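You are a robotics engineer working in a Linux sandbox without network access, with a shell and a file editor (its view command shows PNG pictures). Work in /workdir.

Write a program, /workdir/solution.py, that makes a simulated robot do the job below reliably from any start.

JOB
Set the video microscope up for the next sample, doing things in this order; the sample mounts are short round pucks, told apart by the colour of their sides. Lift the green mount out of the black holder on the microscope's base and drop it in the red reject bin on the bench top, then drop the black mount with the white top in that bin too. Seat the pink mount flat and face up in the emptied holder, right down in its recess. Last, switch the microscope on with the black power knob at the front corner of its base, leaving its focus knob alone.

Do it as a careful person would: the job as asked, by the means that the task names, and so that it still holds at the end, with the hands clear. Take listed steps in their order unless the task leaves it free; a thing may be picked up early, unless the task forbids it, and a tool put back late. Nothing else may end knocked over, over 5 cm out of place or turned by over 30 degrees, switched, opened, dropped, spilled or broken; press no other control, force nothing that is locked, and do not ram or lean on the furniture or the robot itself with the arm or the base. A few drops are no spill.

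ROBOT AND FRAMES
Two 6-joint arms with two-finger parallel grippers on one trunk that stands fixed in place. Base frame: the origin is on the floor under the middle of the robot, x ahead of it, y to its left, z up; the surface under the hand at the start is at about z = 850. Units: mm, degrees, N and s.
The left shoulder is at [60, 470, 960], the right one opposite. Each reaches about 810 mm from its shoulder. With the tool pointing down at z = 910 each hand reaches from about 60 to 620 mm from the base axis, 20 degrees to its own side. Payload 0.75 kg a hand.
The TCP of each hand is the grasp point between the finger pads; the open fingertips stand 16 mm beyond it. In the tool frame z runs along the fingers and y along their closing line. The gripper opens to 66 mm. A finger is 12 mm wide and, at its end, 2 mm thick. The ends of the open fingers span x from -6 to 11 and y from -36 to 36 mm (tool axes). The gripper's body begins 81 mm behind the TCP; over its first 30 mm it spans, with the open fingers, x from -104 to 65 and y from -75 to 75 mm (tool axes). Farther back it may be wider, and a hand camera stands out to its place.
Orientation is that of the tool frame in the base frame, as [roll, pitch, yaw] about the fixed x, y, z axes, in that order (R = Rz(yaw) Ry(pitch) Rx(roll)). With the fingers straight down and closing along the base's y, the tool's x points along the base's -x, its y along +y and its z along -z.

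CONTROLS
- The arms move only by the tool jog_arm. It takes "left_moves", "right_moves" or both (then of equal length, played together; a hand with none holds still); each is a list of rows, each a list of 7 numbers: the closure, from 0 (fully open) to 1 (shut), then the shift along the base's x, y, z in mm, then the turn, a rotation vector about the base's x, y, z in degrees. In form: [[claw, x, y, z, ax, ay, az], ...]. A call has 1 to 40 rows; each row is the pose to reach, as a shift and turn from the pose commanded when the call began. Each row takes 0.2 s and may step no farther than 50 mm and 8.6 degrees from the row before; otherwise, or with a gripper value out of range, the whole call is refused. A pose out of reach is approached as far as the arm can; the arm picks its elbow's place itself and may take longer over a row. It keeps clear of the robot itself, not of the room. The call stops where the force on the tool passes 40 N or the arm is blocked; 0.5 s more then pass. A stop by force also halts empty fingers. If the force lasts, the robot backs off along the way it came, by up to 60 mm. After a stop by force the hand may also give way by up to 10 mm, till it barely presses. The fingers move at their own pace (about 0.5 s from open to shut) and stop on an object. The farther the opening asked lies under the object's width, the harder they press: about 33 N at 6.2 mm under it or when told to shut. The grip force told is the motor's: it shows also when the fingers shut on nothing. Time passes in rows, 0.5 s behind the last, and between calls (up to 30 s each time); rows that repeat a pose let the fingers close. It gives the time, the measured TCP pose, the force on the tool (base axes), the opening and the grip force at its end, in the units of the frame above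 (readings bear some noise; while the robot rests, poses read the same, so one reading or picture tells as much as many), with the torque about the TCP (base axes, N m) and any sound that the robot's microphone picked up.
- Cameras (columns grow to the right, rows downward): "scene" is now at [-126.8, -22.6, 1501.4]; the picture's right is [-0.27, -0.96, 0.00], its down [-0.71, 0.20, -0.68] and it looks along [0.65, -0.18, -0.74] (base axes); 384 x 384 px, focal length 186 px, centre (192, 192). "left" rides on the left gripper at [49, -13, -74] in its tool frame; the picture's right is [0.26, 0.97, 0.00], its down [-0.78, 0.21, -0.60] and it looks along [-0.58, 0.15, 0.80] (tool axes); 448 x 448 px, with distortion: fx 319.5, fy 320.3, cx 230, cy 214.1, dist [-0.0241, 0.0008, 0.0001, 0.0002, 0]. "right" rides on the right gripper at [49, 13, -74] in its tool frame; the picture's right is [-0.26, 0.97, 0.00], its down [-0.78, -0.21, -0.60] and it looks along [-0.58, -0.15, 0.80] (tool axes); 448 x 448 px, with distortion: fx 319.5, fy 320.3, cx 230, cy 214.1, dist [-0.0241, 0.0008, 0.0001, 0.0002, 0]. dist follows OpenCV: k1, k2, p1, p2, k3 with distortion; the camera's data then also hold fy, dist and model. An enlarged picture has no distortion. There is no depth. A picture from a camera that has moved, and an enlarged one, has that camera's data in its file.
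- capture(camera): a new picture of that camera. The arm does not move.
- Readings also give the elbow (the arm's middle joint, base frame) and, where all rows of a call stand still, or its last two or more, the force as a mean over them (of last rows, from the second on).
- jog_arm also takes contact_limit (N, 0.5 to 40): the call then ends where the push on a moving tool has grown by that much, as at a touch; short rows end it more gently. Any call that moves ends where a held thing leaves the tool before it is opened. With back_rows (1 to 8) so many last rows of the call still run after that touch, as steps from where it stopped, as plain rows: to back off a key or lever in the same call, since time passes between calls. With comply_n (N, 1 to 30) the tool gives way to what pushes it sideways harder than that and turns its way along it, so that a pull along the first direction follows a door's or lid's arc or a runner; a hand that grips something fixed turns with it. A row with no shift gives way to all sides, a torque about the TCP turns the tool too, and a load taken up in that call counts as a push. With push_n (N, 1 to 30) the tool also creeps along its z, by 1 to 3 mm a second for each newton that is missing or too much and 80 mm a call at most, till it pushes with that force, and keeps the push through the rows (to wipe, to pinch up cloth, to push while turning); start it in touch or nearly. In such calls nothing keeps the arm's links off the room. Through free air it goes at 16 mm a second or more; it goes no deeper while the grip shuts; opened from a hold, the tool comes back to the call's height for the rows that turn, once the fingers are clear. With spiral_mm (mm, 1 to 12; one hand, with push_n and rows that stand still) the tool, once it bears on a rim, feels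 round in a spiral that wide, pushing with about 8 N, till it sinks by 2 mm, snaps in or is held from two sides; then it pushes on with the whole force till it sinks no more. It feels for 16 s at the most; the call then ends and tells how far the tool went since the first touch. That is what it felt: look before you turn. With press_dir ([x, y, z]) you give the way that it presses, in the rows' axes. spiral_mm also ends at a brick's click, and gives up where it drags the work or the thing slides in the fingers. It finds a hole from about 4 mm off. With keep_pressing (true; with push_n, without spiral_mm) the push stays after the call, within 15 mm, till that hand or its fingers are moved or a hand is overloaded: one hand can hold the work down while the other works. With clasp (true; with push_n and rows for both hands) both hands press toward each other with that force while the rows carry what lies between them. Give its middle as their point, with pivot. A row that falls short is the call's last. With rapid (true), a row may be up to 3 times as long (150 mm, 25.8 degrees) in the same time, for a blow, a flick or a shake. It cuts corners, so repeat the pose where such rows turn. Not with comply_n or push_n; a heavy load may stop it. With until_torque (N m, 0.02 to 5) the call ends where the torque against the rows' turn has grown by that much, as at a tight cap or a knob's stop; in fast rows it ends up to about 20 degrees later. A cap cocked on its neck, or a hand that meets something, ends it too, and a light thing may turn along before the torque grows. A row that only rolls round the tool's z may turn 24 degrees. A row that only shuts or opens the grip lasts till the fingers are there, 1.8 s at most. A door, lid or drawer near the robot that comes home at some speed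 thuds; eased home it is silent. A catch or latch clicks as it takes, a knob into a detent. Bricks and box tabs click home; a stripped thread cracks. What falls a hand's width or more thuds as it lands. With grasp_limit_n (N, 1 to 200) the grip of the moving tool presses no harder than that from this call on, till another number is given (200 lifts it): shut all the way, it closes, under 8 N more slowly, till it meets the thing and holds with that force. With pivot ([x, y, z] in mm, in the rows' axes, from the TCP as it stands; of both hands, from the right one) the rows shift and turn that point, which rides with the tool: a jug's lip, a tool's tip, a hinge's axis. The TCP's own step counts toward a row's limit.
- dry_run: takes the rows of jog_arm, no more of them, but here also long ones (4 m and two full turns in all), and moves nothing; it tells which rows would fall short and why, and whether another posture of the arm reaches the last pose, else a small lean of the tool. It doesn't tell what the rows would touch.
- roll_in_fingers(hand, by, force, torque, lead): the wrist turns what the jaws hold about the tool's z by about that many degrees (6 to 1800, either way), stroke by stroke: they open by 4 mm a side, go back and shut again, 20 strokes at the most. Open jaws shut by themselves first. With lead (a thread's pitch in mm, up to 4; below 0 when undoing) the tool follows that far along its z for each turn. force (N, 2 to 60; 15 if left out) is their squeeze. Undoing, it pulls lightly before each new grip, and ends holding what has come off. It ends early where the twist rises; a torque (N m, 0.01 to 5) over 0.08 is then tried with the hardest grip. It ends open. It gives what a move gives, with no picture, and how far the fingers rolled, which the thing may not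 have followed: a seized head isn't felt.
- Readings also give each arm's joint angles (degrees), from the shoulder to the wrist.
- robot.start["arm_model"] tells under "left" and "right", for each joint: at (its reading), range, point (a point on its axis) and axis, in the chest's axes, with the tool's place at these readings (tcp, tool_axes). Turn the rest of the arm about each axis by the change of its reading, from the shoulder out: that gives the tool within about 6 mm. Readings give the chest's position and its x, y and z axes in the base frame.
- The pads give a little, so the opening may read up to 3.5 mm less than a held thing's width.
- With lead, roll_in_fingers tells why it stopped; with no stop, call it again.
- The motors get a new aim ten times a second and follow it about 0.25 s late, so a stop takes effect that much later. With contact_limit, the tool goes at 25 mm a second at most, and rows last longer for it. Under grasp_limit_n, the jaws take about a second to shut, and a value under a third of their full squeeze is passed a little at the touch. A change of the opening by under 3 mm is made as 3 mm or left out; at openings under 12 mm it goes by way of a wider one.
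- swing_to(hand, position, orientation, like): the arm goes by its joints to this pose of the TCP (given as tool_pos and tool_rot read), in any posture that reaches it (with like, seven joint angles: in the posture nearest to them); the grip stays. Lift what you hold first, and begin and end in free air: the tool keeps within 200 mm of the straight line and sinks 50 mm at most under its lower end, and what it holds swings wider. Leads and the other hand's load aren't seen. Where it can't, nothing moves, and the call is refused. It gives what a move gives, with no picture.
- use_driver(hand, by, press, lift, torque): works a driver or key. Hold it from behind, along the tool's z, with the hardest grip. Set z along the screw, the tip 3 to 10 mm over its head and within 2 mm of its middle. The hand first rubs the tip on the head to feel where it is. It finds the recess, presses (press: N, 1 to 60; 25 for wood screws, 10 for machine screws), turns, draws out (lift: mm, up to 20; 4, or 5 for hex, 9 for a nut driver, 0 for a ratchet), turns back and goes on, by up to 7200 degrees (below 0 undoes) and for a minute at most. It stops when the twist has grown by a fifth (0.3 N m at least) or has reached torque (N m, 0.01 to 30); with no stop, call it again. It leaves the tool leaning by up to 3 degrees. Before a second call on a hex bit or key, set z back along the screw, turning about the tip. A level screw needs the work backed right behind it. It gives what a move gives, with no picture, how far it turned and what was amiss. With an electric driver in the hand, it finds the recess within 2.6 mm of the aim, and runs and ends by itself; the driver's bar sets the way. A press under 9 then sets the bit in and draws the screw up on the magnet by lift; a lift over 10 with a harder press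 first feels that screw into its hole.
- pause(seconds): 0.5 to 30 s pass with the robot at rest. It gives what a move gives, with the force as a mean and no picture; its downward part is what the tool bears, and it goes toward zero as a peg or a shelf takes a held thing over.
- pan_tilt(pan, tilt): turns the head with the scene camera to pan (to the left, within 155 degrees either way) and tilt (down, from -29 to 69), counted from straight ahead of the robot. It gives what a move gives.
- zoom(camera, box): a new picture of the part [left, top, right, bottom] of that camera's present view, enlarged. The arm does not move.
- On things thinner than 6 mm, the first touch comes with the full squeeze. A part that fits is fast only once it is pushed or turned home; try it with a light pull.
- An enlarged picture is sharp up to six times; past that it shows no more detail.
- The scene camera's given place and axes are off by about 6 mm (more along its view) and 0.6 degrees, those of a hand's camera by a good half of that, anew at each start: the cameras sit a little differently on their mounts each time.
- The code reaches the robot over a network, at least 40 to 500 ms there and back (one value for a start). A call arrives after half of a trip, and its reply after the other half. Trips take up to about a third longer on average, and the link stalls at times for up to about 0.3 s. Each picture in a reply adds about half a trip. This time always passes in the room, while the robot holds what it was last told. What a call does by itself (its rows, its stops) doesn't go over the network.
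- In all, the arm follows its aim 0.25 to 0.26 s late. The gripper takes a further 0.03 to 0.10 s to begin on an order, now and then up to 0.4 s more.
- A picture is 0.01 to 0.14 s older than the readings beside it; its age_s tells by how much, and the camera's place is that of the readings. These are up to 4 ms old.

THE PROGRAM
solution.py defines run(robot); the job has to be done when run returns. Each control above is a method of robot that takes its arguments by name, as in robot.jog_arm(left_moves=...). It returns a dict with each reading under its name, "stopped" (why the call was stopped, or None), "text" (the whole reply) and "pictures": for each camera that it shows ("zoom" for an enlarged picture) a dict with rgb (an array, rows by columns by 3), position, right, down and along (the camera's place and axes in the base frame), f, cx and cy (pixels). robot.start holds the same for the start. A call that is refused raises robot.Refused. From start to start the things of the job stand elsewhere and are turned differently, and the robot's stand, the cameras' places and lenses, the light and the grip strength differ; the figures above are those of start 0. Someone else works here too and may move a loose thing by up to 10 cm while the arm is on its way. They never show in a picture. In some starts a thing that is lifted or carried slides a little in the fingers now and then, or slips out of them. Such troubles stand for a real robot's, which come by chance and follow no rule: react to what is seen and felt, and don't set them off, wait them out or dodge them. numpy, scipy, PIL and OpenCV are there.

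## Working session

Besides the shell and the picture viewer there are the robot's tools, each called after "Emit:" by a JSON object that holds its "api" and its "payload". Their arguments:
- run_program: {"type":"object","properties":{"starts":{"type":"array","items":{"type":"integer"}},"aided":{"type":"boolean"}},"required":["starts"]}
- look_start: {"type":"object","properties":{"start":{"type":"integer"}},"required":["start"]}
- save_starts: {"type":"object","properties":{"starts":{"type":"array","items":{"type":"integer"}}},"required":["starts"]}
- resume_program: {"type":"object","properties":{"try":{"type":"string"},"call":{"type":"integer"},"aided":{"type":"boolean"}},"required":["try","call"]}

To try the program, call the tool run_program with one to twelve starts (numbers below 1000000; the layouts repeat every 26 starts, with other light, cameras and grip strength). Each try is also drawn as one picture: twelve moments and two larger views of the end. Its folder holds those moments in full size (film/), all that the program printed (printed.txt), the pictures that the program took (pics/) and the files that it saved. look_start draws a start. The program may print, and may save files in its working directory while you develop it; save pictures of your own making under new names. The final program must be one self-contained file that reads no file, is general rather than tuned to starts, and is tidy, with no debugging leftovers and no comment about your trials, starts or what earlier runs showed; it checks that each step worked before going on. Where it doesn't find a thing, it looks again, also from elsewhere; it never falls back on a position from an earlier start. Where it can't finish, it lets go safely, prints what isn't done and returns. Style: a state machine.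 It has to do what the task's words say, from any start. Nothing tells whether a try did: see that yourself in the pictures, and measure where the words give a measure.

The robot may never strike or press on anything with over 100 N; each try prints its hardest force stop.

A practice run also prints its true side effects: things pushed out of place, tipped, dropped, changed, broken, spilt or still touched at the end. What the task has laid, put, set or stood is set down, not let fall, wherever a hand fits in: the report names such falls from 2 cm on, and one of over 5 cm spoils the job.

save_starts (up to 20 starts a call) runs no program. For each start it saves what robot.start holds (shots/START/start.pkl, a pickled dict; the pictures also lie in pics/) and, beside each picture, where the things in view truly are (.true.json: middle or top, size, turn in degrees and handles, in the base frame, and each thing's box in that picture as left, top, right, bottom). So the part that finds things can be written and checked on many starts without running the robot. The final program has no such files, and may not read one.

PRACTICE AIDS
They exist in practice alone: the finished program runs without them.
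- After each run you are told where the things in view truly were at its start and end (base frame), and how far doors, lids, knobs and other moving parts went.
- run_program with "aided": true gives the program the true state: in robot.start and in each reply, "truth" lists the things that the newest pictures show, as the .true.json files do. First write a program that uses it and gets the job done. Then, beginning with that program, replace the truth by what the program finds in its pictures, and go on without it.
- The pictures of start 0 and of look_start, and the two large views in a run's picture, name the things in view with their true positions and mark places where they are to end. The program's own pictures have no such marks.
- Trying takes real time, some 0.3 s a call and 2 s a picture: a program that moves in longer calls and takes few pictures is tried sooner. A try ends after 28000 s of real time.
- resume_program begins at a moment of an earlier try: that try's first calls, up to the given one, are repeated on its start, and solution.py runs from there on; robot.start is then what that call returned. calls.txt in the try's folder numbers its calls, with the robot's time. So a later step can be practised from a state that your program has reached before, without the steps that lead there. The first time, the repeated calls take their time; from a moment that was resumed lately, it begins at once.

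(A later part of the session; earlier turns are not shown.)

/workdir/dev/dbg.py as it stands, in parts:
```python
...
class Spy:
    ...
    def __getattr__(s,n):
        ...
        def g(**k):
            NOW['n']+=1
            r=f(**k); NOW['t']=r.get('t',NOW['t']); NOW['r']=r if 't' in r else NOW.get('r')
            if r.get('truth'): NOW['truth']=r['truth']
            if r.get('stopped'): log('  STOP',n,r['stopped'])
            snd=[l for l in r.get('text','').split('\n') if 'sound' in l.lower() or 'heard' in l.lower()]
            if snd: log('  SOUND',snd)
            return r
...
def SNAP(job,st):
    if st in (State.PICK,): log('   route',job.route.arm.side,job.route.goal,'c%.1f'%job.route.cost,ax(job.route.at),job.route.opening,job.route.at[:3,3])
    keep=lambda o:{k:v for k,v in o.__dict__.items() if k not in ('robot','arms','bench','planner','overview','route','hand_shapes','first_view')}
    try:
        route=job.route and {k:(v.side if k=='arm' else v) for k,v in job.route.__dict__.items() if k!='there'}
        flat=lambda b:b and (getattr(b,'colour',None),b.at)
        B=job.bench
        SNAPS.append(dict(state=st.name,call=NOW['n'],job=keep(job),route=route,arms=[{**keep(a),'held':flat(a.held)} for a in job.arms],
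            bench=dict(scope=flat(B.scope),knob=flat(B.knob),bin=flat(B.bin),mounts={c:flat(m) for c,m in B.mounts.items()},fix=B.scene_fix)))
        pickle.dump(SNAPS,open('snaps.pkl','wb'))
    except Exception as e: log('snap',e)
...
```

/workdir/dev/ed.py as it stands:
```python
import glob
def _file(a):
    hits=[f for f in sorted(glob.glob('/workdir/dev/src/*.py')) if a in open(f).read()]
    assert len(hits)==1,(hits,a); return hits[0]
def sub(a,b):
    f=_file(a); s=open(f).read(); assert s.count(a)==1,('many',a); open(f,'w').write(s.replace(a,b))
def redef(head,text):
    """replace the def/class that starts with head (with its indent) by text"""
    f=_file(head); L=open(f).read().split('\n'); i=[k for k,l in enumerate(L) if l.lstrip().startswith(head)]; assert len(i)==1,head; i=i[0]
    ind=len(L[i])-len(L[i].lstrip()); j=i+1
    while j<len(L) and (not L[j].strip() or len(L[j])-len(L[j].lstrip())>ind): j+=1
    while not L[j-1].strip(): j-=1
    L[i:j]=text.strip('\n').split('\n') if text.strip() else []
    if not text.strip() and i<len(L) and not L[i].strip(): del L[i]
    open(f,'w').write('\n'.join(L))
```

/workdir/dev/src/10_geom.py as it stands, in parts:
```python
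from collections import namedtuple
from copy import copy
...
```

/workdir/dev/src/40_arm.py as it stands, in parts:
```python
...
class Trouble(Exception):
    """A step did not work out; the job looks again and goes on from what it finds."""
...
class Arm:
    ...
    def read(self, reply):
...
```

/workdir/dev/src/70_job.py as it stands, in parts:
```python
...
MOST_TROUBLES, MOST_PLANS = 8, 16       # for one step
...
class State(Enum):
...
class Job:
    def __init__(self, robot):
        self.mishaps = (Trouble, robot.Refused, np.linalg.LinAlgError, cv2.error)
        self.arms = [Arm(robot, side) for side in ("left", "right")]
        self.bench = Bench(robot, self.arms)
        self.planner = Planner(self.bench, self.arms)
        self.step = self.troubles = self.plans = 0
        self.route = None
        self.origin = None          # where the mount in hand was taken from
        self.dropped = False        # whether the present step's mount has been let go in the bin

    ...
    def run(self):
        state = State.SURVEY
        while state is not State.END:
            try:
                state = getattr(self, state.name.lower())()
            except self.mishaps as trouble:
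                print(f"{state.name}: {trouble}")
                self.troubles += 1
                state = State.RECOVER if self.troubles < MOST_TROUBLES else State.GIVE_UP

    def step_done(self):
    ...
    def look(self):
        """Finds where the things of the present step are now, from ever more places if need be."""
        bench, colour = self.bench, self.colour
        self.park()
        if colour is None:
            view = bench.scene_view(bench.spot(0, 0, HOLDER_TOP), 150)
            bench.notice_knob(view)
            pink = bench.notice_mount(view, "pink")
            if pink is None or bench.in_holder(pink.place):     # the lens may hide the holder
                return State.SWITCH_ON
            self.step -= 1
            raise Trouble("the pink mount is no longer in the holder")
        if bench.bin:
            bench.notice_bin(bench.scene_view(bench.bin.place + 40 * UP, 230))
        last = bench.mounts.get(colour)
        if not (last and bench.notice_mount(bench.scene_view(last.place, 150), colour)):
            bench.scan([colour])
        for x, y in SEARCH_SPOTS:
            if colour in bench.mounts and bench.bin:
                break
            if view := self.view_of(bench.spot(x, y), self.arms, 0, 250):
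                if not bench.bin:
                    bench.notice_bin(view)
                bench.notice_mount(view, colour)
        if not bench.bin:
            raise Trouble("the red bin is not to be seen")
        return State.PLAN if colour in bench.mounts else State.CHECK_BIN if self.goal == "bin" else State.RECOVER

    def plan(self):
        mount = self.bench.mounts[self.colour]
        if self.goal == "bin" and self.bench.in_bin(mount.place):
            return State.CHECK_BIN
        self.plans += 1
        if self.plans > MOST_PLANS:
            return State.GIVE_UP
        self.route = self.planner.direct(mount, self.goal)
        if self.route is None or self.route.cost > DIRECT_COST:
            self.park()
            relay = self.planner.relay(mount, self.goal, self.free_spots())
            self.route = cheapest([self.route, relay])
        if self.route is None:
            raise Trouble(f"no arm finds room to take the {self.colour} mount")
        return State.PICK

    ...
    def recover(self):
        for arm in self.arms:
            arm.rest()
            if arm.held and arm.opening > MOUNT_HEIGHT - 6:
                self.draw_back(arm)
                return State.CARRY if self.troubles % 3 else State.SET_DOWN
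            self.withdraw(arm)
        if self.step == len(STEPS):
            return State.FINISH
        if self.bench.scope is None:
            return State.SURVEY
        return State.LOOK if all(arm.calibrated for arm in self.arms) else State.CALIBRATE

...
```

Emit:
{"api": "run_program", "payload": {"starts": [2012,301,303,305,307,309,311,313,315,317,319,321], "aided": true}}

```text
start 2012: the program ran to its end; ended at 670 s after 372 calls; force stops 1, the hardest at 40 N; side effects: none; picture: runs/029_start2012/film.png
truly, at the start (base frame, mm): rough mount middle [690.0, 180.0, 904.0], turned 0.0 degrees; micrograph bench reject bin top [638.0, -152.0, 853.0], turned 109.0 degrees; rough mount middle [431.0, 122.0, 863.0], turned -64.0 degrees; polished mount middle [501.0, 11.0, 863.0], turned 171.0 degrees; video microscope stage top [690.0, 180.0, 891.0], turned -90.0 degrees; video microscope power switch middle [590.0, 250.0, 896.0], turned to 0.0 degrees (shut 0.0, open 90.0); polished mount middle [480.0, 350.0, 863.0], turned 0.0 degrees; video microscope capture button middle [590.0, 10.0, 892.0], slid to -0.0 (shut 0.0, open 5.0); housing dryer heat dial middle [570.0, -315.0, 951.0], turned to 0.0 degrees (shut 0.0, open 120.0); reject bin middle [647.0, -149.0, 900.0], turned 109.0 degrees
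truly, at the end (base frame, mm): rough mount middle [690.0, -131.0, 866.0], turned 171.0 degrees; polished mount middle [687.0, 179.0, 904.0], turned 176.0 degrees; video microscope stage top [690.0, 180.0, 891.0], turned -90.0 degrees; video microscope power switch middle [590.0, 250.0, 896.0], turned to 90.0 degrees (shut 0.0, open 90.0); polisher speed dial middle [555.0, 505.0, 951.0], turned to 0.0 degrees (shut 0.0, open 120.0); polished mount middle [480.0, 350.0, 863.0], turned 0.0 degrees; housing dryer heat dial middle [570.0, -315.0, 951.0], turned to 0.0 degrees (shut 0.0, open 120.0)
truly, parts that move: video microscope power switch turns from 0 (shut) to 90 (open) degrees: 0 at the start, 0 to 90 on the way, 90 at the end; video microscope capture button slides from 0 (shut) to 5 (open) mm: -0 at the start, -0 to -0 on the way, -0 at the end; housing dryer heat dial turns from 0 (shut) to 120 (open) degrees: 0 at the start, 0 to 0 on the way, 0 at the end; polisher speed dial turns from 0 (shut) to 120 (open) degrees: 0 at the start, 0 to 0 on the way, 0 at the end; video microscope focus dial turns from 0 (shut) to 120 (open) degrees: 0 at the start, 0 to 0 on the way, 0 at the end; micrograph bench left drawer slides from 0 (shut) to 340 (open) mm: 0 at the start, 0 to 0 on the way, 0 at the end; housing dryer lid turns from 0 (shut) to 85 (open) degrees: -0 at the start, -0 to -0 on the way, -0 at the end; polisher wheel turns from 0 (shut) to 360 (open) degrees: 0 at the start, 0 to 0 on the way, 0 at the end
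PICK: the green mount slipped out of the fingers
DROP: the black mount slipped out of the fingers
PICK: the left arm was stopped: stopped in row 3 (left hand): the force on the tool passed its limit at 40 N (the readings are from after the stop); the commanded pose is now the measured one
The job is done.

start 301: the program ran to its end; ended at 796 s after 385 calls; force stops 0; side effects: none; picture: runs/029_start301/film.png
truly, at the start (base frame, mm): rough mount middle [640.0, -20.0, 904.0], turned 0.0 degrees; micrograph bench reject bin top [589.0, -376.0, 853.0], turned -100.0 degrees; rough mount middle [365.0, -53.0, 863.0], turned -131.0 degrees; polished mount middle [352.0, -195.0, 863.0], turned 153.0 degrees; video microscope stage top [640.0, -20.0, 891.0], turned -90.0 degrees; video microscope power switch middle [540.0, 50.0, 896.0], turned to 0.0 degrees (shut 0.0, open 90.0); video microscope capture button middle [540.0, -190.0, 892.0], slid to -0.0 (shut 0.0, open 5.0); polisher speed dial middle [505.0, 305.0, 951.0], turned to 0.0 degrees (shut 0.0, open 120.0); polished mount middle [430.0, 150.0, 863.0], turned 0.0 degrees
truly, at the end (base frame, mm): rough mount middle [558.0, -363.0, 872.0], turned -95.0 degrees; rough mount middle [646.0, -377.0, 866.0], turned 171.0 degrees; polished mount middle [638.0, -23.0, 904.0], turned 58.0 degrees; video microscope stage top [640.0, -20.0, 891.0], turned -90.0 degrees; video microscope power switch middle [540.0, 50.0, 896.0], turned to 89.3 degrees (shut 0.0, open 90.0); housing dryer heat dial middle [520.0, -515.0, 951.0], turned to 0.0 degrees (shut 0.0, open 120.0); housing dryer lid middle [640.0, -650.0, 991.0], turned to -0.0 degrees (shut 0.0, open 85.0);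 polisher speed dial middle [505.0, 305.0, 951.0], turned to 0.0 degrees (shut 0.0, open 120.0)
truly, parts that move: video microscope power switch turns from 0 (shut) to 90 (open) degrees: 0 at the start, 0 to 90 on the way, 89.3 at the end; video microscope capture button slides from 0 (shut) to 5 (open) mm: -0 at the start, -0 to -0 on the way, -0 at the end; polisher speed dial turns from 0 (shut) to 120 (open) degrees: 0 at the start, 0 to 0 on the way, 0 at the end; housing dryer heat dial turns from 0 (shut) to 120 (open) degrees: 0 at the start, 0 to 0 on the way, 0 at the end; housing dryer lid turns from 0 (shut) to 85 (open) degrees: -0 at the start, -0 to -0 on the way, -0 at the end; micrograph bench left drawer slides from 0 (shut) to 340 (open) mm: 0 at the start, 0 to 0 on the way, 0 at the end; video microscope focus dial turns from 0 (shut) to 120 (open) degrees: 0 at the start, 0 to 0 on the way, 0 at the end; polisher wheel turns from 0 (shut) to 360 (open) degrees: 0 at the start, 0 to 0 on the way, 0 at the end
PICK: the green mount slipped out of the fingers
PICK: the pink mount slipped out of the fingers
The job is done.

start 303: the program ran to its end; ended at 504 s after 281 calls; force stops 0; side effects: none; picture: runs/029_start303/film.png
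truly, at the start (base frame, mm): rough mount middle [590.0, 280.0, 904.0], turned 0.0 degrees; rough mount middle [370.0, 151.0, 863.0], turned 141.0 degrees; polished mount middle [315.0, -70.0, 863.0], turned -175.0 degrees; video microscope stage top [590.0, 280.0, 891.0], turned -90.0 degrees; video microscope power switch middle [490.0, 350.0, 896.0], turned to 0.0 degrees (shut 0.0, open 90.0); polished mount middle [380.0, 450.0, 863.0], turned 0.0 degrees; housing dryer lid middle [590.0, -350.0, 991.0], turned to -0.0 degrees (shut 0.0, open 85.0); housing dryer heat dial middle [470.0, -215.0, 951.0], turned to 0.0 degrees (shut 0.0, open 120.0)
truly, at the end (base frame, mm): rough mount middle [512.0, -95.0, 866.0], turned -154.0 degrees; polished mount middle [588.0, 279.0, 904.0], turned 98.0 degrees; video microscope stage top [590.0, 280.0, 891.0], turned -90.0 degrees; video microscope power switch middle [490.0, 350.0, 896.0], turned to 90.0 degrees (shut 0.0, open 90.0); polisher speed dial middle [455.0, 605.0, 951.0], turned to 0.0 degrees (shut 0.0, open 120.0); polished mount middle [380.0, 450.0, 863.0], turned 0.0 degrees; housing dryer lid middle [590.0, -350.0, 991.0], turned to -0.0 degrees (shut 0.0, open 85.0); polisher wheel middle [620.0, 730.0, 949.0], turned to 0.0 degrees (shut 0.0, open 360.0); housing dryer heat dial middle [470.0, -215.0, 951.0], turned to 0.0 degrees (shut 0.0, open 120.0)
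truly, parts that move: video microscope power switch turns from 0 (shut) to 90 (open) degrees: 0 at the start, 0 to 90 on the way, 90 at the end; housing dryer lid turns from 0 (shut) to 85 (open) degrees: -0 at the start, -0 to -0 on the way, -0 at the end; housing dryer heat dial turns from 0 (shut) to 120 (open) degrees: 0 at the start, 0 to 0 on the way, 0 at the end; polisher wheel turns from 0 (shut) to 360 (open) degrees: 0 at the start, 0 to 0 on the way, 0 at the end; polisher speed dial turns from 0 (shut) to 120 (open) degrees: 0 at the start, 0 to 0 on the way, 0 at the end; video microscope capture button slides from 0 (shut) to 5 (open) mm: -0 at the start, -0 to -0 on the way, -0 at the end; video microscope focus dial turns from 0 (shut) to 120 (open) degrees: 0 at the start, 0 to 0 on the way, 0 at the end; micrograph bench left drawer slides from 0 (shut) to 340 (open) mm: 0 at the start, 0 to 0 on the way, 0 at the end
PICK: the green mount slipped out of the fingers
PICK: the pink mount slipped out of the fingers
The job is done.

start 305: the program ran to its end; ended at 161 s after 108 calls; force stops 0; side effects: none; picture: runs/029_start305/film.png
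truly, at the start (base frame, mm): rough mount middle [690.0, 180.0, 904.0], turned 0.0 degrees; micrograph bench reject bin top [570.0, -180.0, 853.0], turned 90.0 degrees; rough mount middle [424.0, -4.0, 863.0], turned -49.0 degrees; polished mount middle [551.0, -64.0, 863.0], turned 96.0 degrees; video microscope stage top [690.0, 180.0, 891.0], turned -90.0 degrees; video microscope power switch middle [590.0, 250.0, 896.0], turned to 0.0 degrees (shut 0.0, open 90.0); polished mount middle [480.0, 350.0, 863.0], turned 0.0 degrees; reject bin middle [580.0, -180.0, 900.0], turned 90.0 degrees; video microscope capture button middle [590.0, 10.0, 892.0], slid to -0.0 (shut 0.0, open 5.0); housing dryer heat dial middle [570.0, -315.0, 951.0], turned to 0.0 degrees (shut 0.0, open 120.0); polisher speed dial middle [555.0, 505.0, 951.0], turned to 0.0 degrees (shut 0.0, open 120.0)
truly, at the end (base frame, mm): rough mount middle [695.0, 185.0, 910.0], turned 161.0 degrees; rough mount middle [424.0, -4.0, 863.0], turned -49.0 degrees; polished mount middle [551.0, -64.0, 863.0], turned 96.0 degrees; video microscope stage top [690.0, 180.0, 891.0], turned -90.0 degrees; video microscope power switch middle [590.0, 250.0, 896.0], turned to 0.0 degrees (shut 0.0, open 90.0); polisher speed dial middle [555.0, 505.0, 951.0], turned to 0.0 degrees (shut 0.0, open 120.0); polished mount middle [480.0, 350.0, 863.0], turned 0.0 degrees; housing dryer heat dial middle [570.0, -315.0, 951.0], turned to 0.0 degrees (shut 0.0, open 120.0); housing dryer lid middle [690.0, -450.0, 991.0], turned to -0.0 degrees (shut 0.0, open 85.0)
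truly, parts that move: video microscope power switch turns from 0 (shut) to 90 (open) degrees: 0 at the start, 0 to 0 on the way, 0 at the end; video microscope capture button slides from 0 (shut) to 5 (open) mm: -0 at the start, -0 to -0 on the way, -0 at the end; housing dryer heat dial turns from 0 (shut) to 120 (open) degrees: 0 at the start, 0 to 0 on the way, 0 at the end; polisher speed dial turns from 0 (shut) to 120 (open) degrees: 0 at the start, 0 to 0 on the way, 0 at the end; video microscope focus dial turns from 0 (shut) to 120 (open) degrees: 0 at the start, 0 to 0 on the way, 0 at the end; micrograph bench left drawer slides from 0 (shut) to 340 (open) mm: 0 at the start, 0 to 0 on the way, 0 at the end; housing dryer lid turns from 0 (shut) to 85 (open) degrees: -0 at the start, -0 to -0 on the way, -0 at the end
PICK: the green mount slipped out of the fingers
PLAN: no arm finds room to take the green mount
PLAN: no arm finds room to take the green mount
PLAN: no arm finds room to take the green mount
PLAN: no arm finds room to take the green mount
PLAN: no arm finds room to take the green mount
PLAN: no arm finds room to take the green mount
PLAN: no arm finds room to take the green mount
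Not done: the green mount is not in the reject bin; the black mount is not in the reject bin; the pink mount is not seated in the holder; the microscope is not switched on.

start 307: the program ran to its end; ended at 516 s after 271 calls; force stops 0; side effects: none; picture: runs/029_start307/film.png
truly, at the start (base frame, mm): rough mount middle [640.0, 130.0, 904.0], turned 0.0 degrees; micrograph bench reject bin top [520.0, -230.0, 853.0], turned 90.0 degrees; rough mount middle [440.0, 108.0, 863.0], turned 77.0 degrees; polished mount middle [446.0, -79.0, 863.0], turned 102.0 degrees; video microscope stage top [640.0, 130.0, 891.0], turned -90.0 degrees; video microscope power switch middle [540.0, 200.0, 896.0], turned to 0.0 degrees (shut 0.0, open 90.0); video microscope capture button middle [540.0, -40.0, 892.0], slid to -0.0 (shut 0.0, open 5.0); reject bin middle [530.0, -230.0, 900.0], turned 90.0 degrees; polisher speed dial middle [505.0, 455.0, 951.0], turned to 0.0 degrees (shut 0.0, open 120.0); housing dryer heat dial middle [520.0, -365.0, 951.0], turned to 0.0 degrees (shut 0.0, open 120.0); video microscope focus dial middle [640.0, 10.0, 896.0], turned to 0.0 degrees (shut 0.0, open 120.0)
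truly, at the end (base frame, mm): polished mount middle [638.0, 129.0, 904.0], turned 93.0 degrees; video microscope stage top [640.0, 130.0, 891.0], turned -90.0 degrees; video microscope power switch middle [540.0, 200.0, 896.0], turned to 90.0 degrees (shut 0.0, open 90.0); polisher speed dial middle [505.0, 455.0, 951.0], turned to 0.0 degrees (shut 0.0, open 120.0); housing dryer heat dial middle [520.0, -365.0, 951.0], turned to 0.0 degrees (shut 0.0, open 120.0); housing dryer lid middle [640.0, -500.0, 991.0], turned to -0.0 degrees (shut 0.0, open 85.0); polished mount middle [430.0, 300.0, 863.0], turned 0.0 degrees; polisher wheel middle [670.0, 580.0, 949.0], turned to 0.0 degrees (shut 0.0, open 360.0)
truly, parts that move: video microscope power switch turns from 0 (shut) to 90 (open) degrees: 0 at the start, 0 to 90 on the way, 90 at the end; video microscope capture button slides from 0 (shut) to 5 (open) mm: -0 at the start, -0 to -0 on the way, -0 at the end; polisher speed dial turns from 0 (shut) to 120 (open) degrees: 0 at the start, 0 to 0 on the way, 0 at the end; housing dryer heat dial turns from 0 (shut) to 120 (open) degrees: 0 at the start, 0 to 0 on the way, 0 at the end; video microscope focus dial turns from 0 (shut) to 120 (open) degrees: 0 at the start, 0 to 0 on the way, 0 at the end; polisher wheel turns from 0 (shut) to 360 (open) degrees: 0 at the start, 0 to 0 on the way, 0 at the end; housing dryer lid turns from 0 (shut) to 85 (open) degrees: -0 at the start, -0 to -0 on the way, -0 at the end; micrograph bench left drawer slides from 0 (shut) to 340 (open) mm: 0 at the start, 0 to 0 on the way, 0 at the end
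PICK: the green mount slipped out of the fingers
PICK: the pink mount slipped out of the fingers
The job is done.

start 309: the program ran to its end; ended at 528 s after 294 calls; force stops 0; side effects: puck on the floor; picture: runs/029_start309/film.png
truly, at the start (base frame, mm): rough mount middle [590.0, 280.0, 904.0], turned 0.0 degrees; micrograph bench reject bin top [586.0, -55.0, 853.0], turned -74.0 degrees; rough mount middle [360.0, 105.0, 863.0], turned -123.0 degrees; polished mount middle [368.0, -45.0, 863.0], turned -106.0 degrees; video microscope stage top [590.0, 280.0, 891.0], turned -90.0 degrees; video microscope power switch middle [490.0, 350.0, 896.0], turned to 0.0 degrees (shut 0.0, open 90.0); polished mount middle [380.0, 450.0, 863.0], turned 0.0 degrees; video microscope capture button middle [490.0, 110.0, 892.0], slid to -0.0 (shut 0.0, open 5.0); housing dryer lid middle [590.0, -350.0, 991.0], turned to -0.0 degrees (shut 0.0, open 85.0); housing dryer heat dial middle [470.0, -215.0, 951.0], turned to 0.0 degrees (shut 0.0, open 120.0); video microscope focus dial middle [590.0, 160.0, 896.0], turned to 0.0 degrees (shut 0.0, open 120.0); polisher speed dial middle [455.0, 605.0, 951.0], turned to 0.0 degrees (shut 0.0, open 120.0)
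truly, at the end (base frame, mm): micrograph bench reject bin top [586.0, -55.0, 853.0], turned -74.0 degrees; rough mount middle [360.0, 105.0, 863.0], turned -123.0 degrees; polished mount middle [368.0, -45.0, 863.0], turned -106.0 degrees; video microscope stage top [590.0, 280.0, 891.0], turned -90.0 degrees; video microscope power switch middle [490.0, 350.0, 896.0], turned to 0.0 degrees (shut 0.0, open 90.0); polisher speed dial middle [455.0, 605.0, 951.0], turned to 0.0 degrees (shut 0.0, open 120.0); polished mount middle [380.0, 450.0, 863.0], turned 0.0 degrees; housing dryer lid middle [590.0, -350.0, 991.0], turned to -0.0 degrees (shut 0.0, open 85.0); polisher wheel middle [620.0, 730.0, 949.0], turned to 0.0 degrees (shut 0.0, open 360.0); housing dryer heat dial middle [470.0, -215.0, 951.0], turned to 0.0 degrees (shut 0.0, open 120.0)
truly, parts that move: video microscope power switch turns from 0 (shut) to 90 (open) degrees: 0 at the start, 0 to 0 on the way, 0 at the end; video microscope capture button slides from 0 (shut) to 5 (open) mm: -0 at the start, -0 to -0 on the way, -0 at the end; housing dryer lid turns from 0 (shut) to 85 (open) degrees: -0 at the start, -0 to -0 on the way, -0 at the end; housing dryer heat dial turns from 0 (shut) to 120 (open) degrees: 0 at the start, 0 to 0 on the way, 0 at the end; video microscope focus dial turns from 0 (shut) to 120 (open) degrees: 0 at the start, 0 to 0 on the way, 0 at the end; polisher speed dial turns from 0 (shut) to 120 (open) degrees: 0 at the start, 0 to 0 on the way, 0 at the end; polisher wheel turns from 0 (shut) to 360 (open) degrees: 0 at the start, 0 to 0 on the way, 0 at the end; micrograph bench left drawer slides from 0 (shut) to 340 (open) mm: 0 at the start, 0 to 0 on the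 way, 0 at the end
PICK: the green mount slipped out of the fingers
CHECK_BIN: the green mount is not to be seen in the bin
CHECK_BIN: the green mount is not to be seen in the bin
CHECK_BIN: the green mount is not to be seen in the bin
CHECK_BIN: the green mount is not to be seen in the bin
CHECK_BIN: the green mount is not to be seen in the bin
CHECK_BIN: the green mount is not to be seen in the bin
CHECK_BIN: the green mount is not to be seen in the bin
Not done: the green mount is not in the reject bin; the black mount is not in the reject bin; the pink mount is not seated in the holder; the microscope is not switched on.

start 311: the program did not end by itself; ended at 17307 s after 10555 calls; force stops 0; side effects: puck on the floor; picture: runs/029_start311/film.png
truly, at the start (base frame, mm): rough mount middle [690.0, 280.0, 904.0], turned 0.0 degrees; rough mount middle [442.0, 201.0, 863.0], turned -85.0 degrees; polished mount middle [408.0, 24.0, 863.0], turned -132.0 degrees; video microscope stage top [690.0, 280.0, 891.0], turned -90.0 degrees; video microscope power switch middle [590.0, 350.0, 896.0], turned to 0.0 degrees (shut 0.0, open 90.0); polished mount middle [480.0, 450.0, 863.0], turned 0.0 degrees; housing dryer heat dial middle [570.0, -215.0, 951.0], turned to 0.0 degrees (shut 0.0, open 120.0); housing dryer lid middle [690.0, -350.0, 991.0], turned to -0.0 degrees (shut 0.0, open 85.0)
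truly, at the end (base frame, mm): rough mount middle [614.0, -90.0, 866.0], turned 47.0 degrees; rough mount middle [564.0, -58.0, 866.0], turned -114.0 degrees; video microscope stage top [690.0, 280.0, 891.0], turned -90.0 degrees; polished mount middle [480.0, 450.0, 863.0], turned 0.0 degrees; video microscope capture button middle [590.0, 110.0, 892.0], slid to -0.0 (shut 0.0, open 5.0)
truly, parts that move: video microscope power switch turns from 0 (shut) to 90 (open) degrees: 0 at the start, 0 to 0 on the way, 0 at the end; housing dryer heat dial turns from 0 (shut) to 120 (open) degrees: 0 at the start, 0 to 0 on the way, 0 at the end; housing dryer lid turns from 0 (shut) to 85 (open) degrees: -0 at the start, -0 to -0 on the way, -0 at the end; polisher speed dial turns from 0 (shut) to 120 (open) degrees: 0 at the start, 0 to 0 on the way, 0 at the end; video microscope capture button slides from 0 (shut) to 5 (open) mm: -0 at the start, -0 to -0 on the way, -0 at the end; video microscope focus dial turns from 0 (shut) to 120 (open) degrees: 0 at the start, 0 to 0 on the way, 0 at the end; micrograph bench left drawer slides from 0 (shut) to 340 (open) mm: 0 at the start, 0 to 0 on the way, 0 at the end; polisher wheel turns from 0 (shut) to 360 (open) degrees: 0 at the start, 0 to 0 on the way, 0 at the end
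PICK: the green mount slipped out of the fingers
SEAT: the pink mount slipped out of the fingers

start 313: the program ran to its end; ended at 389 s after 238 calls; force stops 0; side effects: none; picture: runs/029_start313/film.png
truly, at the start (base frame, mm): rough mount middle [590.0, -20.0, 904.0], turned 0.0 degrees; micrograph bench reject bin top [518.0, -367.0, 853.0], turned 81.0 degrees; rough mount middle [359.0, -175.0, 863.0], turned -171.0 degrees; polished mount middle [372.0, -369.0, 863.0], turned 159.0 degrees; video microscope stage top [590.0, -20.0, 891.0], turned -90.0 degrees; video microscope power switch middle [490.0, 50.0, 896.0], turned to 0.0 degrees (shut 0.0, open 90.0); polisher speed dial middle [455.0, 305.0, 951.0], turned to 0.0 degrees (shut 0.0, open 120.0); video microscope capture button middle [490.0, -190.0, 892.0], slid to -0.0 (shut 0.0, open 5.0); reject bin middle [528.0, -369.0, 900.0], turned 81.0 degrees; housing dryer heat dial middle [470.0, -515.0, 951.0], turned to 0.0 degrees (shut 0.0, open 120.0); polisher wheel middle [620.0, 430.0, 949.0], turned to 0.0 degrees (shut 0.0, open 360.0); video microscope focus dial middle [590.0, -140.0, 896.0], turned to 0.0 degrees (shut 0.0, open 120.0); polished mount middle [380.0, 150.0, 863.0], turned 0.0 degrees
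truly, at the end (base frame, mm): rough mount middle [459.0, -356.0, 866.0], turned -24.0 degrees; micrograph bench reject bin top [518.0, -367.0, 853.0], turned 81.0 degrees; rough mount middle [518.0, -369.0, 872.0], turned -48.0 degrees; polished mount middle [589.0, -22.0, 904.0], turned -74.0 degrees; video microscope stage top [590.0, -20.0, 891.0], turned -90.0 degrees; video microscope power switch middle [490.0, 50.0, 896.0], turned to 90.0 degrees (shut 0.0, open 90.0); housing dryer heat dial middle [470.0, -515.0, 951.0], turned to 0.0 degrees (shut 0.0, open 120.0); housing dryer lid middle [590.0, -650.0, 991.0], turned to -0.0 degrees (shut 0.0, open 85.0); polisher speed dial middle [455.0, 305.0, 951.0], turned to 0.0 degrees (shut 0.0, open 120.0); reject bin middle [528.0, -369.0, 900.0], turned 81.0 degrees; polisher wheel middle [620.0, 430.0, 949.0], turned to 0.0 degrees (shut 0.0, open 360.0)
truly, parts that move: video microscope power switch turns from 0 (shut) to 90 (open) degrees: 0 at the start, 0 to 90 on the way, 90 at the end; polisher speed dial turns from 0 (shut) to 120 (open) degrees: 0 at the start, 0 to 0 on the way, 0 at the end; video microscope capture button slides from 0 (shut) to 5 (open) mm: -0 at the start, -0 to -0 on the way, -0 at the end; housing dryer heat dial turns from 0 (shut) to 120 (open) degrees: 0 at the start, 0 to 0 on the way, 0 at the end; polisher wheel turns from 0 (shut) to 360 (open) degrees: 0 at the start, 0 to 0 on the way, 0 at the end; video microscope focus dial turns from 0 (shut) to 120 (open) degrees: 0 at the start, 0 to 0 on the way, 0 at the end; housing dryer lid turns from 0 (shut) to 85 (open) degrees: -0 at the start, -0 to -0 on the way, -0 at the end; micrograph bench left drawer slides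 from 0 (shut) to 340 (open) mm: 0 at the start, 0 to 0 on the way, 0 at the end
PICK: the green mount slipped out of the fingers
DROP: the black mount slipped out of the fingers
The job is done.

start 315: the program ran to its end; ended at 567 s after 305 calls; force stops 0; side effects: none; picture: runs/029_start315/film.png
truly, at the start (base frame, mm): rough mount middle [590.0, 280.0, 904.0], turned 0.0 degrees; rough mount middle [368.0, 106.0, 863.0], turned -173.0 degrees; polished mount middle [308.0, -28.0, 863.0], turned 156.0 degrees; video microscope stage top [590.0, 280.0, 891.0], turned -90.0 degrees; video microscope power switch middle [490.0, 350.0, 896.0], turned to 0.0 degrees (shut 0.0, open 90.0); polished mount middle [380.0, 450.0, 863.0], turned 0.0 degrees; polisher speed dial middle [455.0, 605.0, 951.0], turned to 0.0 degrees (shut 0.0, open 120.0); housing dryer lid middle [590.0, -350.0, 991.0], turned to -0.0 degrees (shut 0.0, open 85.0); housing dryer heat dial middle [470.0, -215.0, 951.0], turned to 0.0 degrees (shut 0.0, open 120.0)
truly, at the end (base frame, mm): micrograph bench reject bin top [430.0, -58.0, 853.0], turned -173.0 degrees; rough mount middle [368.0, 106.0, 863.0], turned -173.0 degrees; polished mount middle [308.0, -28.0, 863.0], turned 156.0 degrees; video microscope stage top [590.0, 280.0, 891.0], turned -90.0 degrees; video microscope power switch middle [490.0, 350.0, 896.0], turned to 0.0 degrees (shut 0.0, open 90.0); polisher speed dial middle [455.0, 605.0, 951.0], turned to 0.0 degrees (shut 0.0, open 120.0); polished mount middle [380.0, 450.0, 863.0], turned 0.0 degrees; housing dryer lid middle [590.0, -350.0, 991.0], turned to -0.0 degrees (shut 0.0, open 85.0); polisher wheel middle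 [620.0, 730.0, 949.0], turned to 0.0 degrees (shut 0.0, open 360.0); housing dryer heat dial middle [470.0, -215.0, 951.0], turned to 0.0 degrees (shut 0.0, open 120.0)
truly, parts that move: video microscope power switch turns from 0 (shut) to 90 (open) degrees: 0 at the start, 0 to 0 on the way, 0 at the end; polisher speed dial turns from 0 (shut) to 120 (open) degrees: 0 at the start, 0 to 0 on the way, 0 at the end; housing dryer lid turns from 0 (shut) to 85 (open) degrees: -0 at the start, -0 to -0 on the way, -0 at the end; housing dryer heat dial turns from 0 (shut) to 120 (open) degrees: 0 at the start, 0 to 0 on the way, 0 at the end; polisher wheel turns from 0 (shut) to 360 (open) degrees: 0 at the start, 0 to 0 on the way, 0 at the end; video microscope capture button slides from 0 (shut) to 5 (open) mm: -0 at the start, -0 to -0 on the way, -0 at the end; video microscope focus dial turns from 0 (shut) to 120 (open) degrees: 0 at the start, 0 to 0 on the way, 0 at the end; micrograph bench left drawer slides from 0 (shut) to 340 (open) mm: 0 at the start, 0 to 0 on the way, 0 at the end
PICK: the green mount slipped out of the fingers
CHECK_BIN: the green mount is not to be seen in the bin
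CHECK_BIN: the green mount is not to be seen in the bin
CHECK_BIN: the green mount is not to be seen in the bin
CHECK_BIN: the green mount is not to be seen in the bin
CHECK_BIN: the green mount is not to be seen in the bin
CHECK_BIN: the green mount is not to be seen in the bin
CHECK_BIN: the green mount is not to be seen in the bin
Not done: the green mount is not in the reject bin; the black mount is not in the reject bin; the pink mount is not seated in the holder; the microscope is not switched on.

start 317: the program ran to its end; ended at 684 s after 322 calls; force stops 0; side effects: none; picture: runs/029_start317/film.png
truly, at the start (base frame, mm): rough mount middle [690.0, 180.0, 904.0], turned 0.0 degrees; micrograph bench reject bin top [539.0, -185.0, 853.0], turned -70.0 degrees; rough mount middle [467.0, 51.0, 863.0], turned 150.0 degrees; polished mount middle [502.0, -13.0, 863.0], turned 57.0 degrees; video microscope stage top [690.0, 180.0, 891.0], turned -90.0 degrees; video microscope power switch middle [590.0, 250.0, 896.0], turned to 0.0 degrees (shut 0.0, open 90.0); reject bin middle [530.0, -188.0, 900.0], turned -70.0 degrees; polished mount middle [480.0, 350.0, 863.0], turned 0.0 degrees; video microscope capture button middle [590.0, 10.0, 892.0], slid to -0.0 (shut 0.0, open 5.0); housing dryer heat dial middle [570.0, -315.0, 951.0], turned to 0.0 degrees (shut 0.0, open 120.0)
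truly, at the end (base frame, mm): rough mount middle [471.0, -221.0, 866.0], turned -60.0 degrees; micrograph bench reject bin top [537.0, -186.0, 853.0], turned -70.0 degrees; rough mount middle [509.0, -202.0, 866.0], turned 79.0 degrees; polished mount middle [689.0, 179.0, 904.0], turned -69.0 degrees; video microscope stage top [690.0, 180.0, 891.0], turned -90.0 degrees; video microscope power switch middle [590.0, 250.0, 896.0], turned to 90.0 degrees (shut 0.0, open 90.0); polisher speed dial middle [555.0, 505.0, 951.0], turned to 0.0 degrees (shut 0.0, open 120.0); polished mount middle [480.0, 350.0, 863.0], turned 0.0 degrees; housing dryer heat dial middle [570.0, -315.0, 951.0], turned to 0.0 degrees (shut 0.0, open 120.0)
truly, parts that move: video microscope power switch turns from 0 (shut) to 90 (open) degrees: 0 at the start, 0 to 90 on the way, 90 at the end; video microscope capture button slides from 0 (shut) to 5 (open) mm: -0 at the start, -0 to -0 on the way, -0 at the end; housing dryer heat dial turns from 0 (shut) to 120 (open) degrees: 0 at the start, 0 to 0 on the way, 0 at the end; polisher speed dial turns from 0 (shut) to 120 (open) degrees: 0 at the start, 0 to 0 on the way, 0 at the end; video microscope focus dial turns from 0 (shut) to 120 (open) degrees: 0 at the start, 0 to 0 on the way, 0 at the end; micrograph bench left drawer slides from 0 (shut) to 340 (open) mm: 0 at the start, 0 to 0 on the way, 0 at the end; housing dryer lid turns from 0 (shut) to 85 (open) degrees: -0 at the start, -0 to -0 on the way, -0 at the end; polisher wheel turns from 0 (shut) to 360 (open) degrees: 0 at the start, 0 to 0 on the way, 0 at the end
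PICK: the green mount slipped out of the fingers
PICK: the green mount is no longer there
SEAT: the pink mount slipped out of the fingers
The job is done.

start 319: the program ran to its end; ended at 529 s after 326 calls; force stops 0; side effects: none; picture: runs/029_start319/film.png
truly, at the start (base frame, mm): rough mount middle [640.0, -20.0, 904.0], turned 0.0 degrees; micrograph bench reject bin top [638.0, -379.0, 853.0], turned -90.0 degrees; rough mount middle [388.0, -154.0, 863.0], turned -32.0 degrees; polished mount middle [451.0, -212.0, 863.0], turned 154.0 degrees; video microscope stage top [640.0, -20.0, 891.0], turned -90.0 degrees; video microscope power switch middle [540.0, 50.0, 896.0], turned to 0.0 degrees (shut 0.0, open 90.0); polished mount middle [430.0, 150.0, 863.0], turned 0.0 degrees; video microscope capture button middle [540.0, -190.0, 892.0], slid to -0.0 (shut 0.0, open 5.0); polisher speed dial middle [505.0, 305.0, 951.0], turned to 0.0 degrees (shut 0.0, open 120.0); video microscope focus dial middle [640.0, -140.0, 896.0], turned to 0.0 degrees (shut 0.0, open 120.0); housing dryer heat dial middle [520.0, -515.0, 951.0], turned to 0.0 degrees (shut 0.0, open 120.0)
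truly, at the end (base frame, mm): rough mount middle [582.0, -377.0, 866.0], turned -152.0 degrees; micrograph bench reject bin top [639.0, -379.0, 853.0], turned -90.0 degrees; rough mount middle [692.0, -384.0, 866.0], turned -147.0 degrees; polished mount middle [639.0, -22.0, 904.0], turned 48.0 degrees; video microscope stage top [640.0, -20.0, 891.0], turned -90.0 degrees; video microscope power switch middle [540.0, 50.0, 896.0], turned to 90.0 degrees (shut 0.0, open 90.0); housing dryer heat dial middle [520.0, -515.0, 951.0], turned to 0.0 degrees (shut 0.0, open 120.0); polisher speed dial middle [505.0, 305.0, 951.0], turned to 0.0 degrees (shut 0.0, open 120.0); housing dryer lid middle [640.0, -650.0, 991.0], turned to -0.0 degrees (shut 0.0, open 85.0)
truly, parts that move: video microscope power switch turns from 0 (shut) to 90 (open) degrees: 0 at the start, 0 to 90 on the way, 90 at the end; video microscope capture button slides from 0 (shut) to 5 (open) mm: -0 at the start, -0 to -0 on the way, -0 at the end; polisher speed dial turns from 0 (shut) to 120 (open) degrees: 0 at the start, 0 to 0 on the way, 0 at the end; video microscope focus dial turns from 0 (shut) to 120 (open) degrees: 0 at the start, 0 to 0 on the way, 0 at the end; housing dryer heat dial turns from 0 (shut) to 120 (open) degrees: 0 at the start, 0 to 0 on the way, 0 at the end; housing dryer lid turns from 0 (shut) to 85 (open) degrees: -0 at the start, -0 to -0 on the way, -0 at the end; micrograph bench left drawer slides from 0 (shut) to 340 (open) mm: 0 at the start, 0 to 0 on the way, 0 at the end; polisher wheel turns from 0 (shut) to 360 (open) degrees: 0 at the start, 0 to 0 on the way, 0 at the end
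PICK: the green mount slipped out of the fingers
PICK: the black mount is no longer there
PICK: the pink mount slipped out of the fingers
The job is done.

start 321: the program ran to its end; ended at 397 s after 237 calls; force stops 0; side effects: none; picture: runs/029_start321/film.png
truly, at the start (base frame, mm): rough mount middle [590.0, -20.0, 904.0], turned 0.0 degrees; micrograph bench reject bin top [387.0, -349.0, 853.0], turned 100.0 degrees; rough mount middle [351.0, -93.0, 863.0], turned -33.0 degrees; polished mount middle [377.0, -187.0, 863.0], turned 146.0 degrees; video microscope stage top [590.0, -20.0, 891.0], turned -90.0 degrees; video microscope power switch middle [490.0, 50.0, 896.0], turned to 0.0 degrees (shut 0.0, open 90.0); polished mount middle [380.0, 150.0, 863.0], turned 0.0 degrees; video microscope capture button middle [490.0, -190.0, 892.0], slid to -0.0 (shut 0.0, open 5.0); reject bin middle [397.0, -347.0, 900.0], turned 100.0 degrees; polisher speed dial middle [455.0, 305.0, 951.0], turned to 0.0 degrees (shut 0.0, open 120.0); video microscope focus dial middle [590.0, -140.0, 896.0], turned to 0.0 degrees (shut 0.0, open 120.0); housing dryer heat dial middle [470.0, -515.0, 951.0], turned to 0.0 degrees (shut 0.0, open 120.0)
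truly, at the end (base frame, mm): rough mount middle [382.0, -384.0, 866.0], turned 125.0 degrees; micrograph bench reject bin top [387.0, -349.0, 853.0], turned 100.0 degrees; rough mount middle [396.0, -343.0, 866.0], turned -63.0 degrees; polished mount middle [589.0, -20.0, 904.0], turned -158.0 degrees; video microscope stage top [590.0, -20.0, 891.0], turned -90.0 degrees; video microscope power switch middle [490.0, 50.0, 896.0], turned to 90.0 degrees (shut 0.0, open 90.0); housing dryer heat dial middle [470.0, -515.0, 951.0], turned to 0.0 degrees (shut 0.0, open 120.0); housing dryer lid middle [590.0, -650.0, 991.0], turned to -0.0 degrees (shut 0.0, open 85.0); polisher speed dial middle [455.0, 305.0, 951.0], turned to 0.0 degrees (shut 0.0, open 120.0); reject bin middle [397.0, -347.0, 900.0], turned 100.0 degrees; polisher wheel middle [620.0, 430.0, 949.0], turned to 0.0 degrees (shut 0.0, open 360.0)
truly, parts that move: video microscope power switch turns from 0 (shut) to 90 (open) degrees: 0 at the start, 0 to 90 on the way, 90 at the end; video microscope capture button slides from 0 (shut) to 5 (open) mm: -0 at the start, -0 to -0 on the way, -0 at the end; polisher speed dial turns from 0 (shut) to 120 (open) degrees: 0 at the start, 0 to 0 on the way, 0 at the end; video microscope focus dial turns from 0 (shut) to 120 (open) degrees: 0 at the start, 0 to 0 on the way, 0 at the end; housing dryer heat dial turns from 0 (shut) to 120 (open) degrees: 0 at the start, 0 to 0 on the way, 0 at the end; polisher wheel turns from 0 (shut) to 360 (open) degrees: 0 at the start, 0 to 0 on the way, 0 at the end; housing dryer lid turns from 0 (shut) to 85 (open) degrees: -0 at the start, -0 to -0 on the way, -0 at the end; micrograph bench left drawer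 slides from 0 (shut) to 340 (open) mm: 0 at the start, 0 to 0 on the way, 0 at the end
PICK: the green mount slipped out of the fingers
SEAT: the pink mount slipped out of the fingers
PICK: the pink mount is no longer there
The job is done.
```

```bash
cd /workdir/dev; python3 - <<'P'
from ed import *
sub('''        self.step = self.troubles = self.plans = 0
''','''        self.step = 0
        self.troubles, self.plans = Counter(), Counter()    # by step
''')
sub('''                self.troubles += 1
                state = State.RECOVER if self.troubles < MOST_TROUBLES else State.GIVE_UP
''','''                self.troubles[self.step] += 1
                state = State.RECOVER if self.troubles[self.step] < MOST_TROUBLES else State.GIVE_UP
''')
sub('''        self.troubles = self.plans = 0
''','')
sub('''        self.plans += 1
        if self.plans > MOST_PLANS:''','''        self.plans[self.step] += 1
        if self.plans[self.step] > MOST_PLANS:''')
sub("State.CARRY if self.troubles % 3 else","State.CARRY if self.troubles[self.step] % 3 else")
sub('''        return State.PLAN if colour in bench.mounts else State.CHECK_BIN if self.goal == "bin" else State.RECOVER
''','''        if colour not in bench.mounts and self.goal != "bin":
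            raise Trouble(f"the {colour} mount is not to be seen")
        return State.PLAN if colour in bench.mounts else State.CHECK_BIN
''')
sub("from collections import namedtuple","from collections import Counter, namedtuple")
P
python3 - <<'P'
s=open('/workdir/dev/dbg.py').read()
s=s.replace("            NOW['n']+=1\n","            NOW['n']+=1\n            if NOW['n']>700 or time.time()-NOW['t0']>2400: raise RuntimeError('watchdog')\n")
s=s.replace("    try:\n        route=job.route and","    return\n    try:\n        route=job.route and")
open('/workdir/dev/dbg.py','w').write(s)
P
head -20 src/10_geom.py; du -sh ../runs/029_start311; for s in 305 315 309; do echo "== $s"; grep -v snap ../runs/029_start$s/log.txt | grep -A16 "INJECT drop" | cut -c1-220 | head -20; done; echo == 2012; grep -v snap ../runs/029_start2012/log.txt | grep -B22 -A14 "STOP jog" | cut -c1-200
```

```text
from collections import Counter, namedtuple
from copy import copy
from enum import Enum, auto
from functools import partial
from itertools import product

import cv2
import numpy as np
from scipy.spatial import ConvexHull
from scipy.spatial.transform import Rotation

# ------------------------------------------------------------------------------------------
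# Poses: 4 x 4 matrices, in mm; angles are in degrees
# ------------------------------------------------------------------------------------------

UP = np.array([0.0, 0.0, 1.0])


def turn(vector):
    return cv2.Rodrigues(np.radians(np.asarray(vector, float)))[0]
878M	../runs/029_start311
== 305
   91 INJECT drop at [628.  167.7 950. ] roll -89.57477966954585
   93   open l 50 -> 49.9
   94   open l 0 -> 0.0
   99   mv l 9mm -> [633.2 165.5 961. ] az8 t60 err [ 3.  -1.6 10.1] dq [0.26, 0.49, -2.67, 1.36, 2.08, -1.36] F [-11, 10, 1] w0.0
   99 PRINT PICK: the green mount slipped out of the fingers
   99 == RECOVER call 54 step 0 real 179
  103   open l 48 -> 47.6
  105   open r 66.1 -> 66.1
  105 == LOOK call 58 step 0 real 187
  110   mv l 566mm -> [ 291.9  557.5 1184.8] az20 t1 err [ 1.9 -2.5  4.8] dq [0.23, 0.31, -1.27, 0.62, 0.63, 0.44] F [-5, -3, -8] w47.6
  110    bin#60 [ 567.5 -185.3  850. ] -0
  110    bin#63 [ 566.8 -185.2  850. ] -0
  110    scan scope [677.8 172.3 850. ] ['black [411.7  -9.1 863. ] z1.000', 'pink [537.7 -69.4 863. ] z1.000', 'blue [469.6 342.9 863. ] z1.000', 'green [681.5 177.1 909.9] z0.000']
  110 == PLAN call 63 step 0 real 202
  110 PRINT PLAN: no arm finds room to take the green mount
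  110 == RECOVER call 64 step 0 real 205
  116   open l 48 -> 47.6
== 315
   88 INJECT drop at [540.9 245.1 952.2] roll -71.50570705026061
   90   open l 50 -> 50.1
   92   SOUND ['heard: thud']
   92   open l 0 -> 0.0
   96   mv l 4mm -> [543.  244.9 956. ] az39 t66 err [ 0.6 -0.2  5.3] dq [0.01, -0.38, -0.3, -0.07, 0.27, 0.21] F [-6, 6, 2] w0.0
   96 PRINT PICK: the green mount slipped out of the fingers
   96 == RECOVER call 55 step 0 real 199
  100   open l 48 -> 48.0
  102   open r 66.0 -> 66.0
  102 == LOOK call 59 step 0 real 210
  105   mv l 55mm -> [498.7 264.9 982.5] az40 t65 err [ 1.1 -0.9  1.5] dq [-0.1, -0.08, -0.5, 0.45, -0.15, -0.51] F [15, -12, -5] w48.0
  109   mv l 428mm -> [ 241.8  543.1 1181.2] az20 t1 err [-1.6  1.4  1.2] dq [-0.51, -0.43, 0.07, -0.03, -0.22, -0.86] F [-5, -4, -10] w48.0
  112   mv l 52mm -> [ 291.3  559.8 1180.2] az20 t0 err [ 1.3 -0.2  0.2] dq [0.26, 0.41, -0.4, -0.14, 0.3, 0.46] F [-10, -2, -12] w48.0
  112    bin#63 [417.5 -50.5 850. ] 97
  112    bin#66 [417.5 -50.4 850. ] 97
  112    scan scope [580.5 274.  850. ] ['black [358.9 102.3 863. ] z1.000', 'pink [298.5 -31.  863. ] z1.000', 'blue [372.2 444.  863. ] z1.000']
  117   mv l 323mm -> [ 266.4  248.3 1099.2] az-46 t0 err [-2.3 -1.1 -0.8] dq [0.43, -0.1, 0.26, 0.05, -0.07, 0.56] F [-8, 10, -7] w48.0
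== 309
   89 INJECT drop at [533.5 242.6 953. ] roll -78.2641834680368
   90   open l 50 -> 50.0
   92   SOUND ['heard: thud, thud']
   92   open l 0 -> 0.0
   96   mv l 2mm -> [534.8 242.9 955.7] az39 t65 err [-1.   0.7  2.6] dq [0.02, -0.41, 0.18, 0.1, 0.16, -0.04] F [-9, 9, 1] w0.0
   96 PRINT PICK: the green mount slipped out of the fingers
   96 == RECOVER call 58 step 0 real 170
  100   open l 48 -> 48.2
  103   open r 65.9 -> 65.9
  103 == LOOK call 62 step 0 real 179
  105   mv l 57mm -> [490.3 264.9 984.2] az40 t65 err [0.5 0.6 3.3] dq [-0.13, -0.29, -0.38, 0.37, 0.17, 0.08] F [12, -11, -5] w48.2
  110   mv l 420mm -> [ 243.4  543.5 1179.3] az19 t1 err [-0.   1.7 -0.7] dq [-0.64, -0.33, 0.41, 0.23, -0.71, -1.16] F [-5, -5, -11] w48.2
  112   mv l 49mm -> [ 290.4  559.  1180.4] az20 t0 err [ 0.4 -1.   0.4] dq [0.37, 0.15, -0.22, -0.18, 0.25, 0.59] F [-7, -3, -8] w48.2
  112    bin#66 [563.2 -63.4 850. ] -164
  112    bin#69 [560.8 -63.8 850. ] -164
  112    scan scope [577.1 273.2 850. ] ['black [347.9  99.3 863. ] z1.000', 'pink [355.8 -50.2 863. ] z1.000', 'blue [367.9 443.3 863. ] z1.000']
  117   mv l 324mm -> [ 266.4  245.9 1099.8] az-47 t0 err [ 0.4 -2.6 -0.2] dq [0.22, 0.49, -0.46, 0.1, 0.12, 0.56] F [-7, 8, -8] w48.2
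== 2012
  362   look#195 l anch True corr [-0.1  0.7 -0.8 -0.1  0.2  0.3] 
  362    bin#196 [ 630.9 -156.4  850. ] 19
  362    mount#196 black black [497.7 234.3 868.5] z-0.000
  366   mv l 59mm -> [491.6 253.7 894.9] az-69 t45 err [ 1.1  1.1 -0.9] dq [-0.26, 0.25, -0.05, 0.5, 0.13, -0.65] F [-11, 3, 4] w47.5
  367   look#199 l anch True corr [ 0.5  0.1 -0.1  0.1 -0.1 -0. ] 
  367    mount#199 black black [497.8 233.  867.9] z-0.000
  371   mv l 64mm -> [476.2 293.5 942.4] az-69 t45 err [-0.2  0.   5.4] dq [0.11, -0.8, -0.03, -0.51, -0.06, 0.62] F [12, -2, -5] w47.5
  371 == PLAN call 200 step 1 real 703
  373   mv l 28mm -> [476.2 294.4 970.1] az-68 t46 err [0.1 0.9 2.7] dq [-0.19, -0.36, 0.15, 0.36, 0.02, 0.01] F [-1, -1, -8] w47.5
  378   mv l 384mm -> [ 291.2  561.9 1173.7] az20 t0 err [ 1.2  1.9 -6.3] dq [-0.31, 0.15, 1.16, 0.03, -0.88, -0.13] F [-8, -5, -12] w47.5
  378 == PICK call 203 step 1 real 717
  378    route left bench c36.7 az-70 t17 52 [498.5 228.1 874.3]
  382   open l 52 -> 51.6
  386   mv l 431mm -> [478.1 242.2 956.7] az-71 t17 err [ 0.3 -3.2 -3.4] dq [0.4, 0.86, -0.73, -0.22, 0.51, 0.28] F [-14, 6, -1] w51.6
  388   look#207 l anch True corr [ 0.8  0.2 -0.2 -0.4  0.2 -0.2] 
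  388    bin#208 [ 630.9 -156.4  850. ] 19
  388    mount#208 black black [497.6 233.7 868.9] z-0.000
  392   mv l 51mm -> [494.1 234.6 908.6] az-69 t18 err [2.7 0.2 4.8] dq [-0.1, -0.44, -0.09, -0.14, -0.45, -0.33] F [3, 0, 6] w51.6
  393   mv l 7mm -> [491.4 235.2 902.6] az-69 t17 err [-0.   0.8 -1.2] dq [-0.12, 0.18, -0.1, 0.11, 0.24, -0.38] F [-1, 0, 4] w51.6
  394   look#212 l anch True corr [-0.5 -0.3 -0.3  0.3 -0.  -0. ] 
  394    mount#212 black black [497.7 233.8 868.8] z-0.000
  398   mv l 21mm -> [496.9 231.1 882.9] az-70 t17 err [-1.6  2.2  7.7] dq [-0.08, -1.05, 0.1, -0.34, 0.97, 0.61] F [-27, 15, 10] w49.7
  399   STOP jog_arm stopped in row 3 (left hand): the force on the tool passed its limit at 40 N (the readings are from after the stop); the commanded pose is now the measured one
  399   mv l 0mm -> [496.6 231.1 883. ] az-69 t17 err [-1.9  2.2  7.8] dq [-0.06, -1.09, 0.15, -0.36, 0.98, 0.93] F [3, -1, 6] w50.2
  399 PRINT PICK: the left arm was stopped: stopped in row 3 (left hand): the force on the tool passed its limit at 40 N (the readings are from after the stop); the commanded pose is now the measured 
  399 == RECOVER call 214 step 1 real 752
  402   open l 50.4 -> 50.6
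  404   mv l 50mm -> [485.4 240.6 931. ] az-70 t17 err [0.8 0.2 0.4] dq [0.0, 0.0, -0.05, -0.19, -0.12, -0.22] F [2, -2, -8] w51.6
  406   open r 48.0 -> 48.0
  406 == LOOK call 219 step 1 real 761
  411   mv l 449mm -> [ 289.5  560.6 1178.1] az20 t0 err [-0.5  0.6 -1.9] dq [-0.32, -0.05, 0.45, 0.21, -0.18, -0.27] F [-9, -4, -12] w51.6
  411    bin#221 [ 631.1 -156.5  850. ] 19
  411    mount#222 black black [499.9 233.9 868.8] z-0.000
  411 == PLAN call 222 step 1 real 773
  411 == PICK call 223 step 1 real 782
  411    route left bench c32.8 az110 t33 52 [498.6 234.7 872.6]
  420   open l 52 -> 51.6
```

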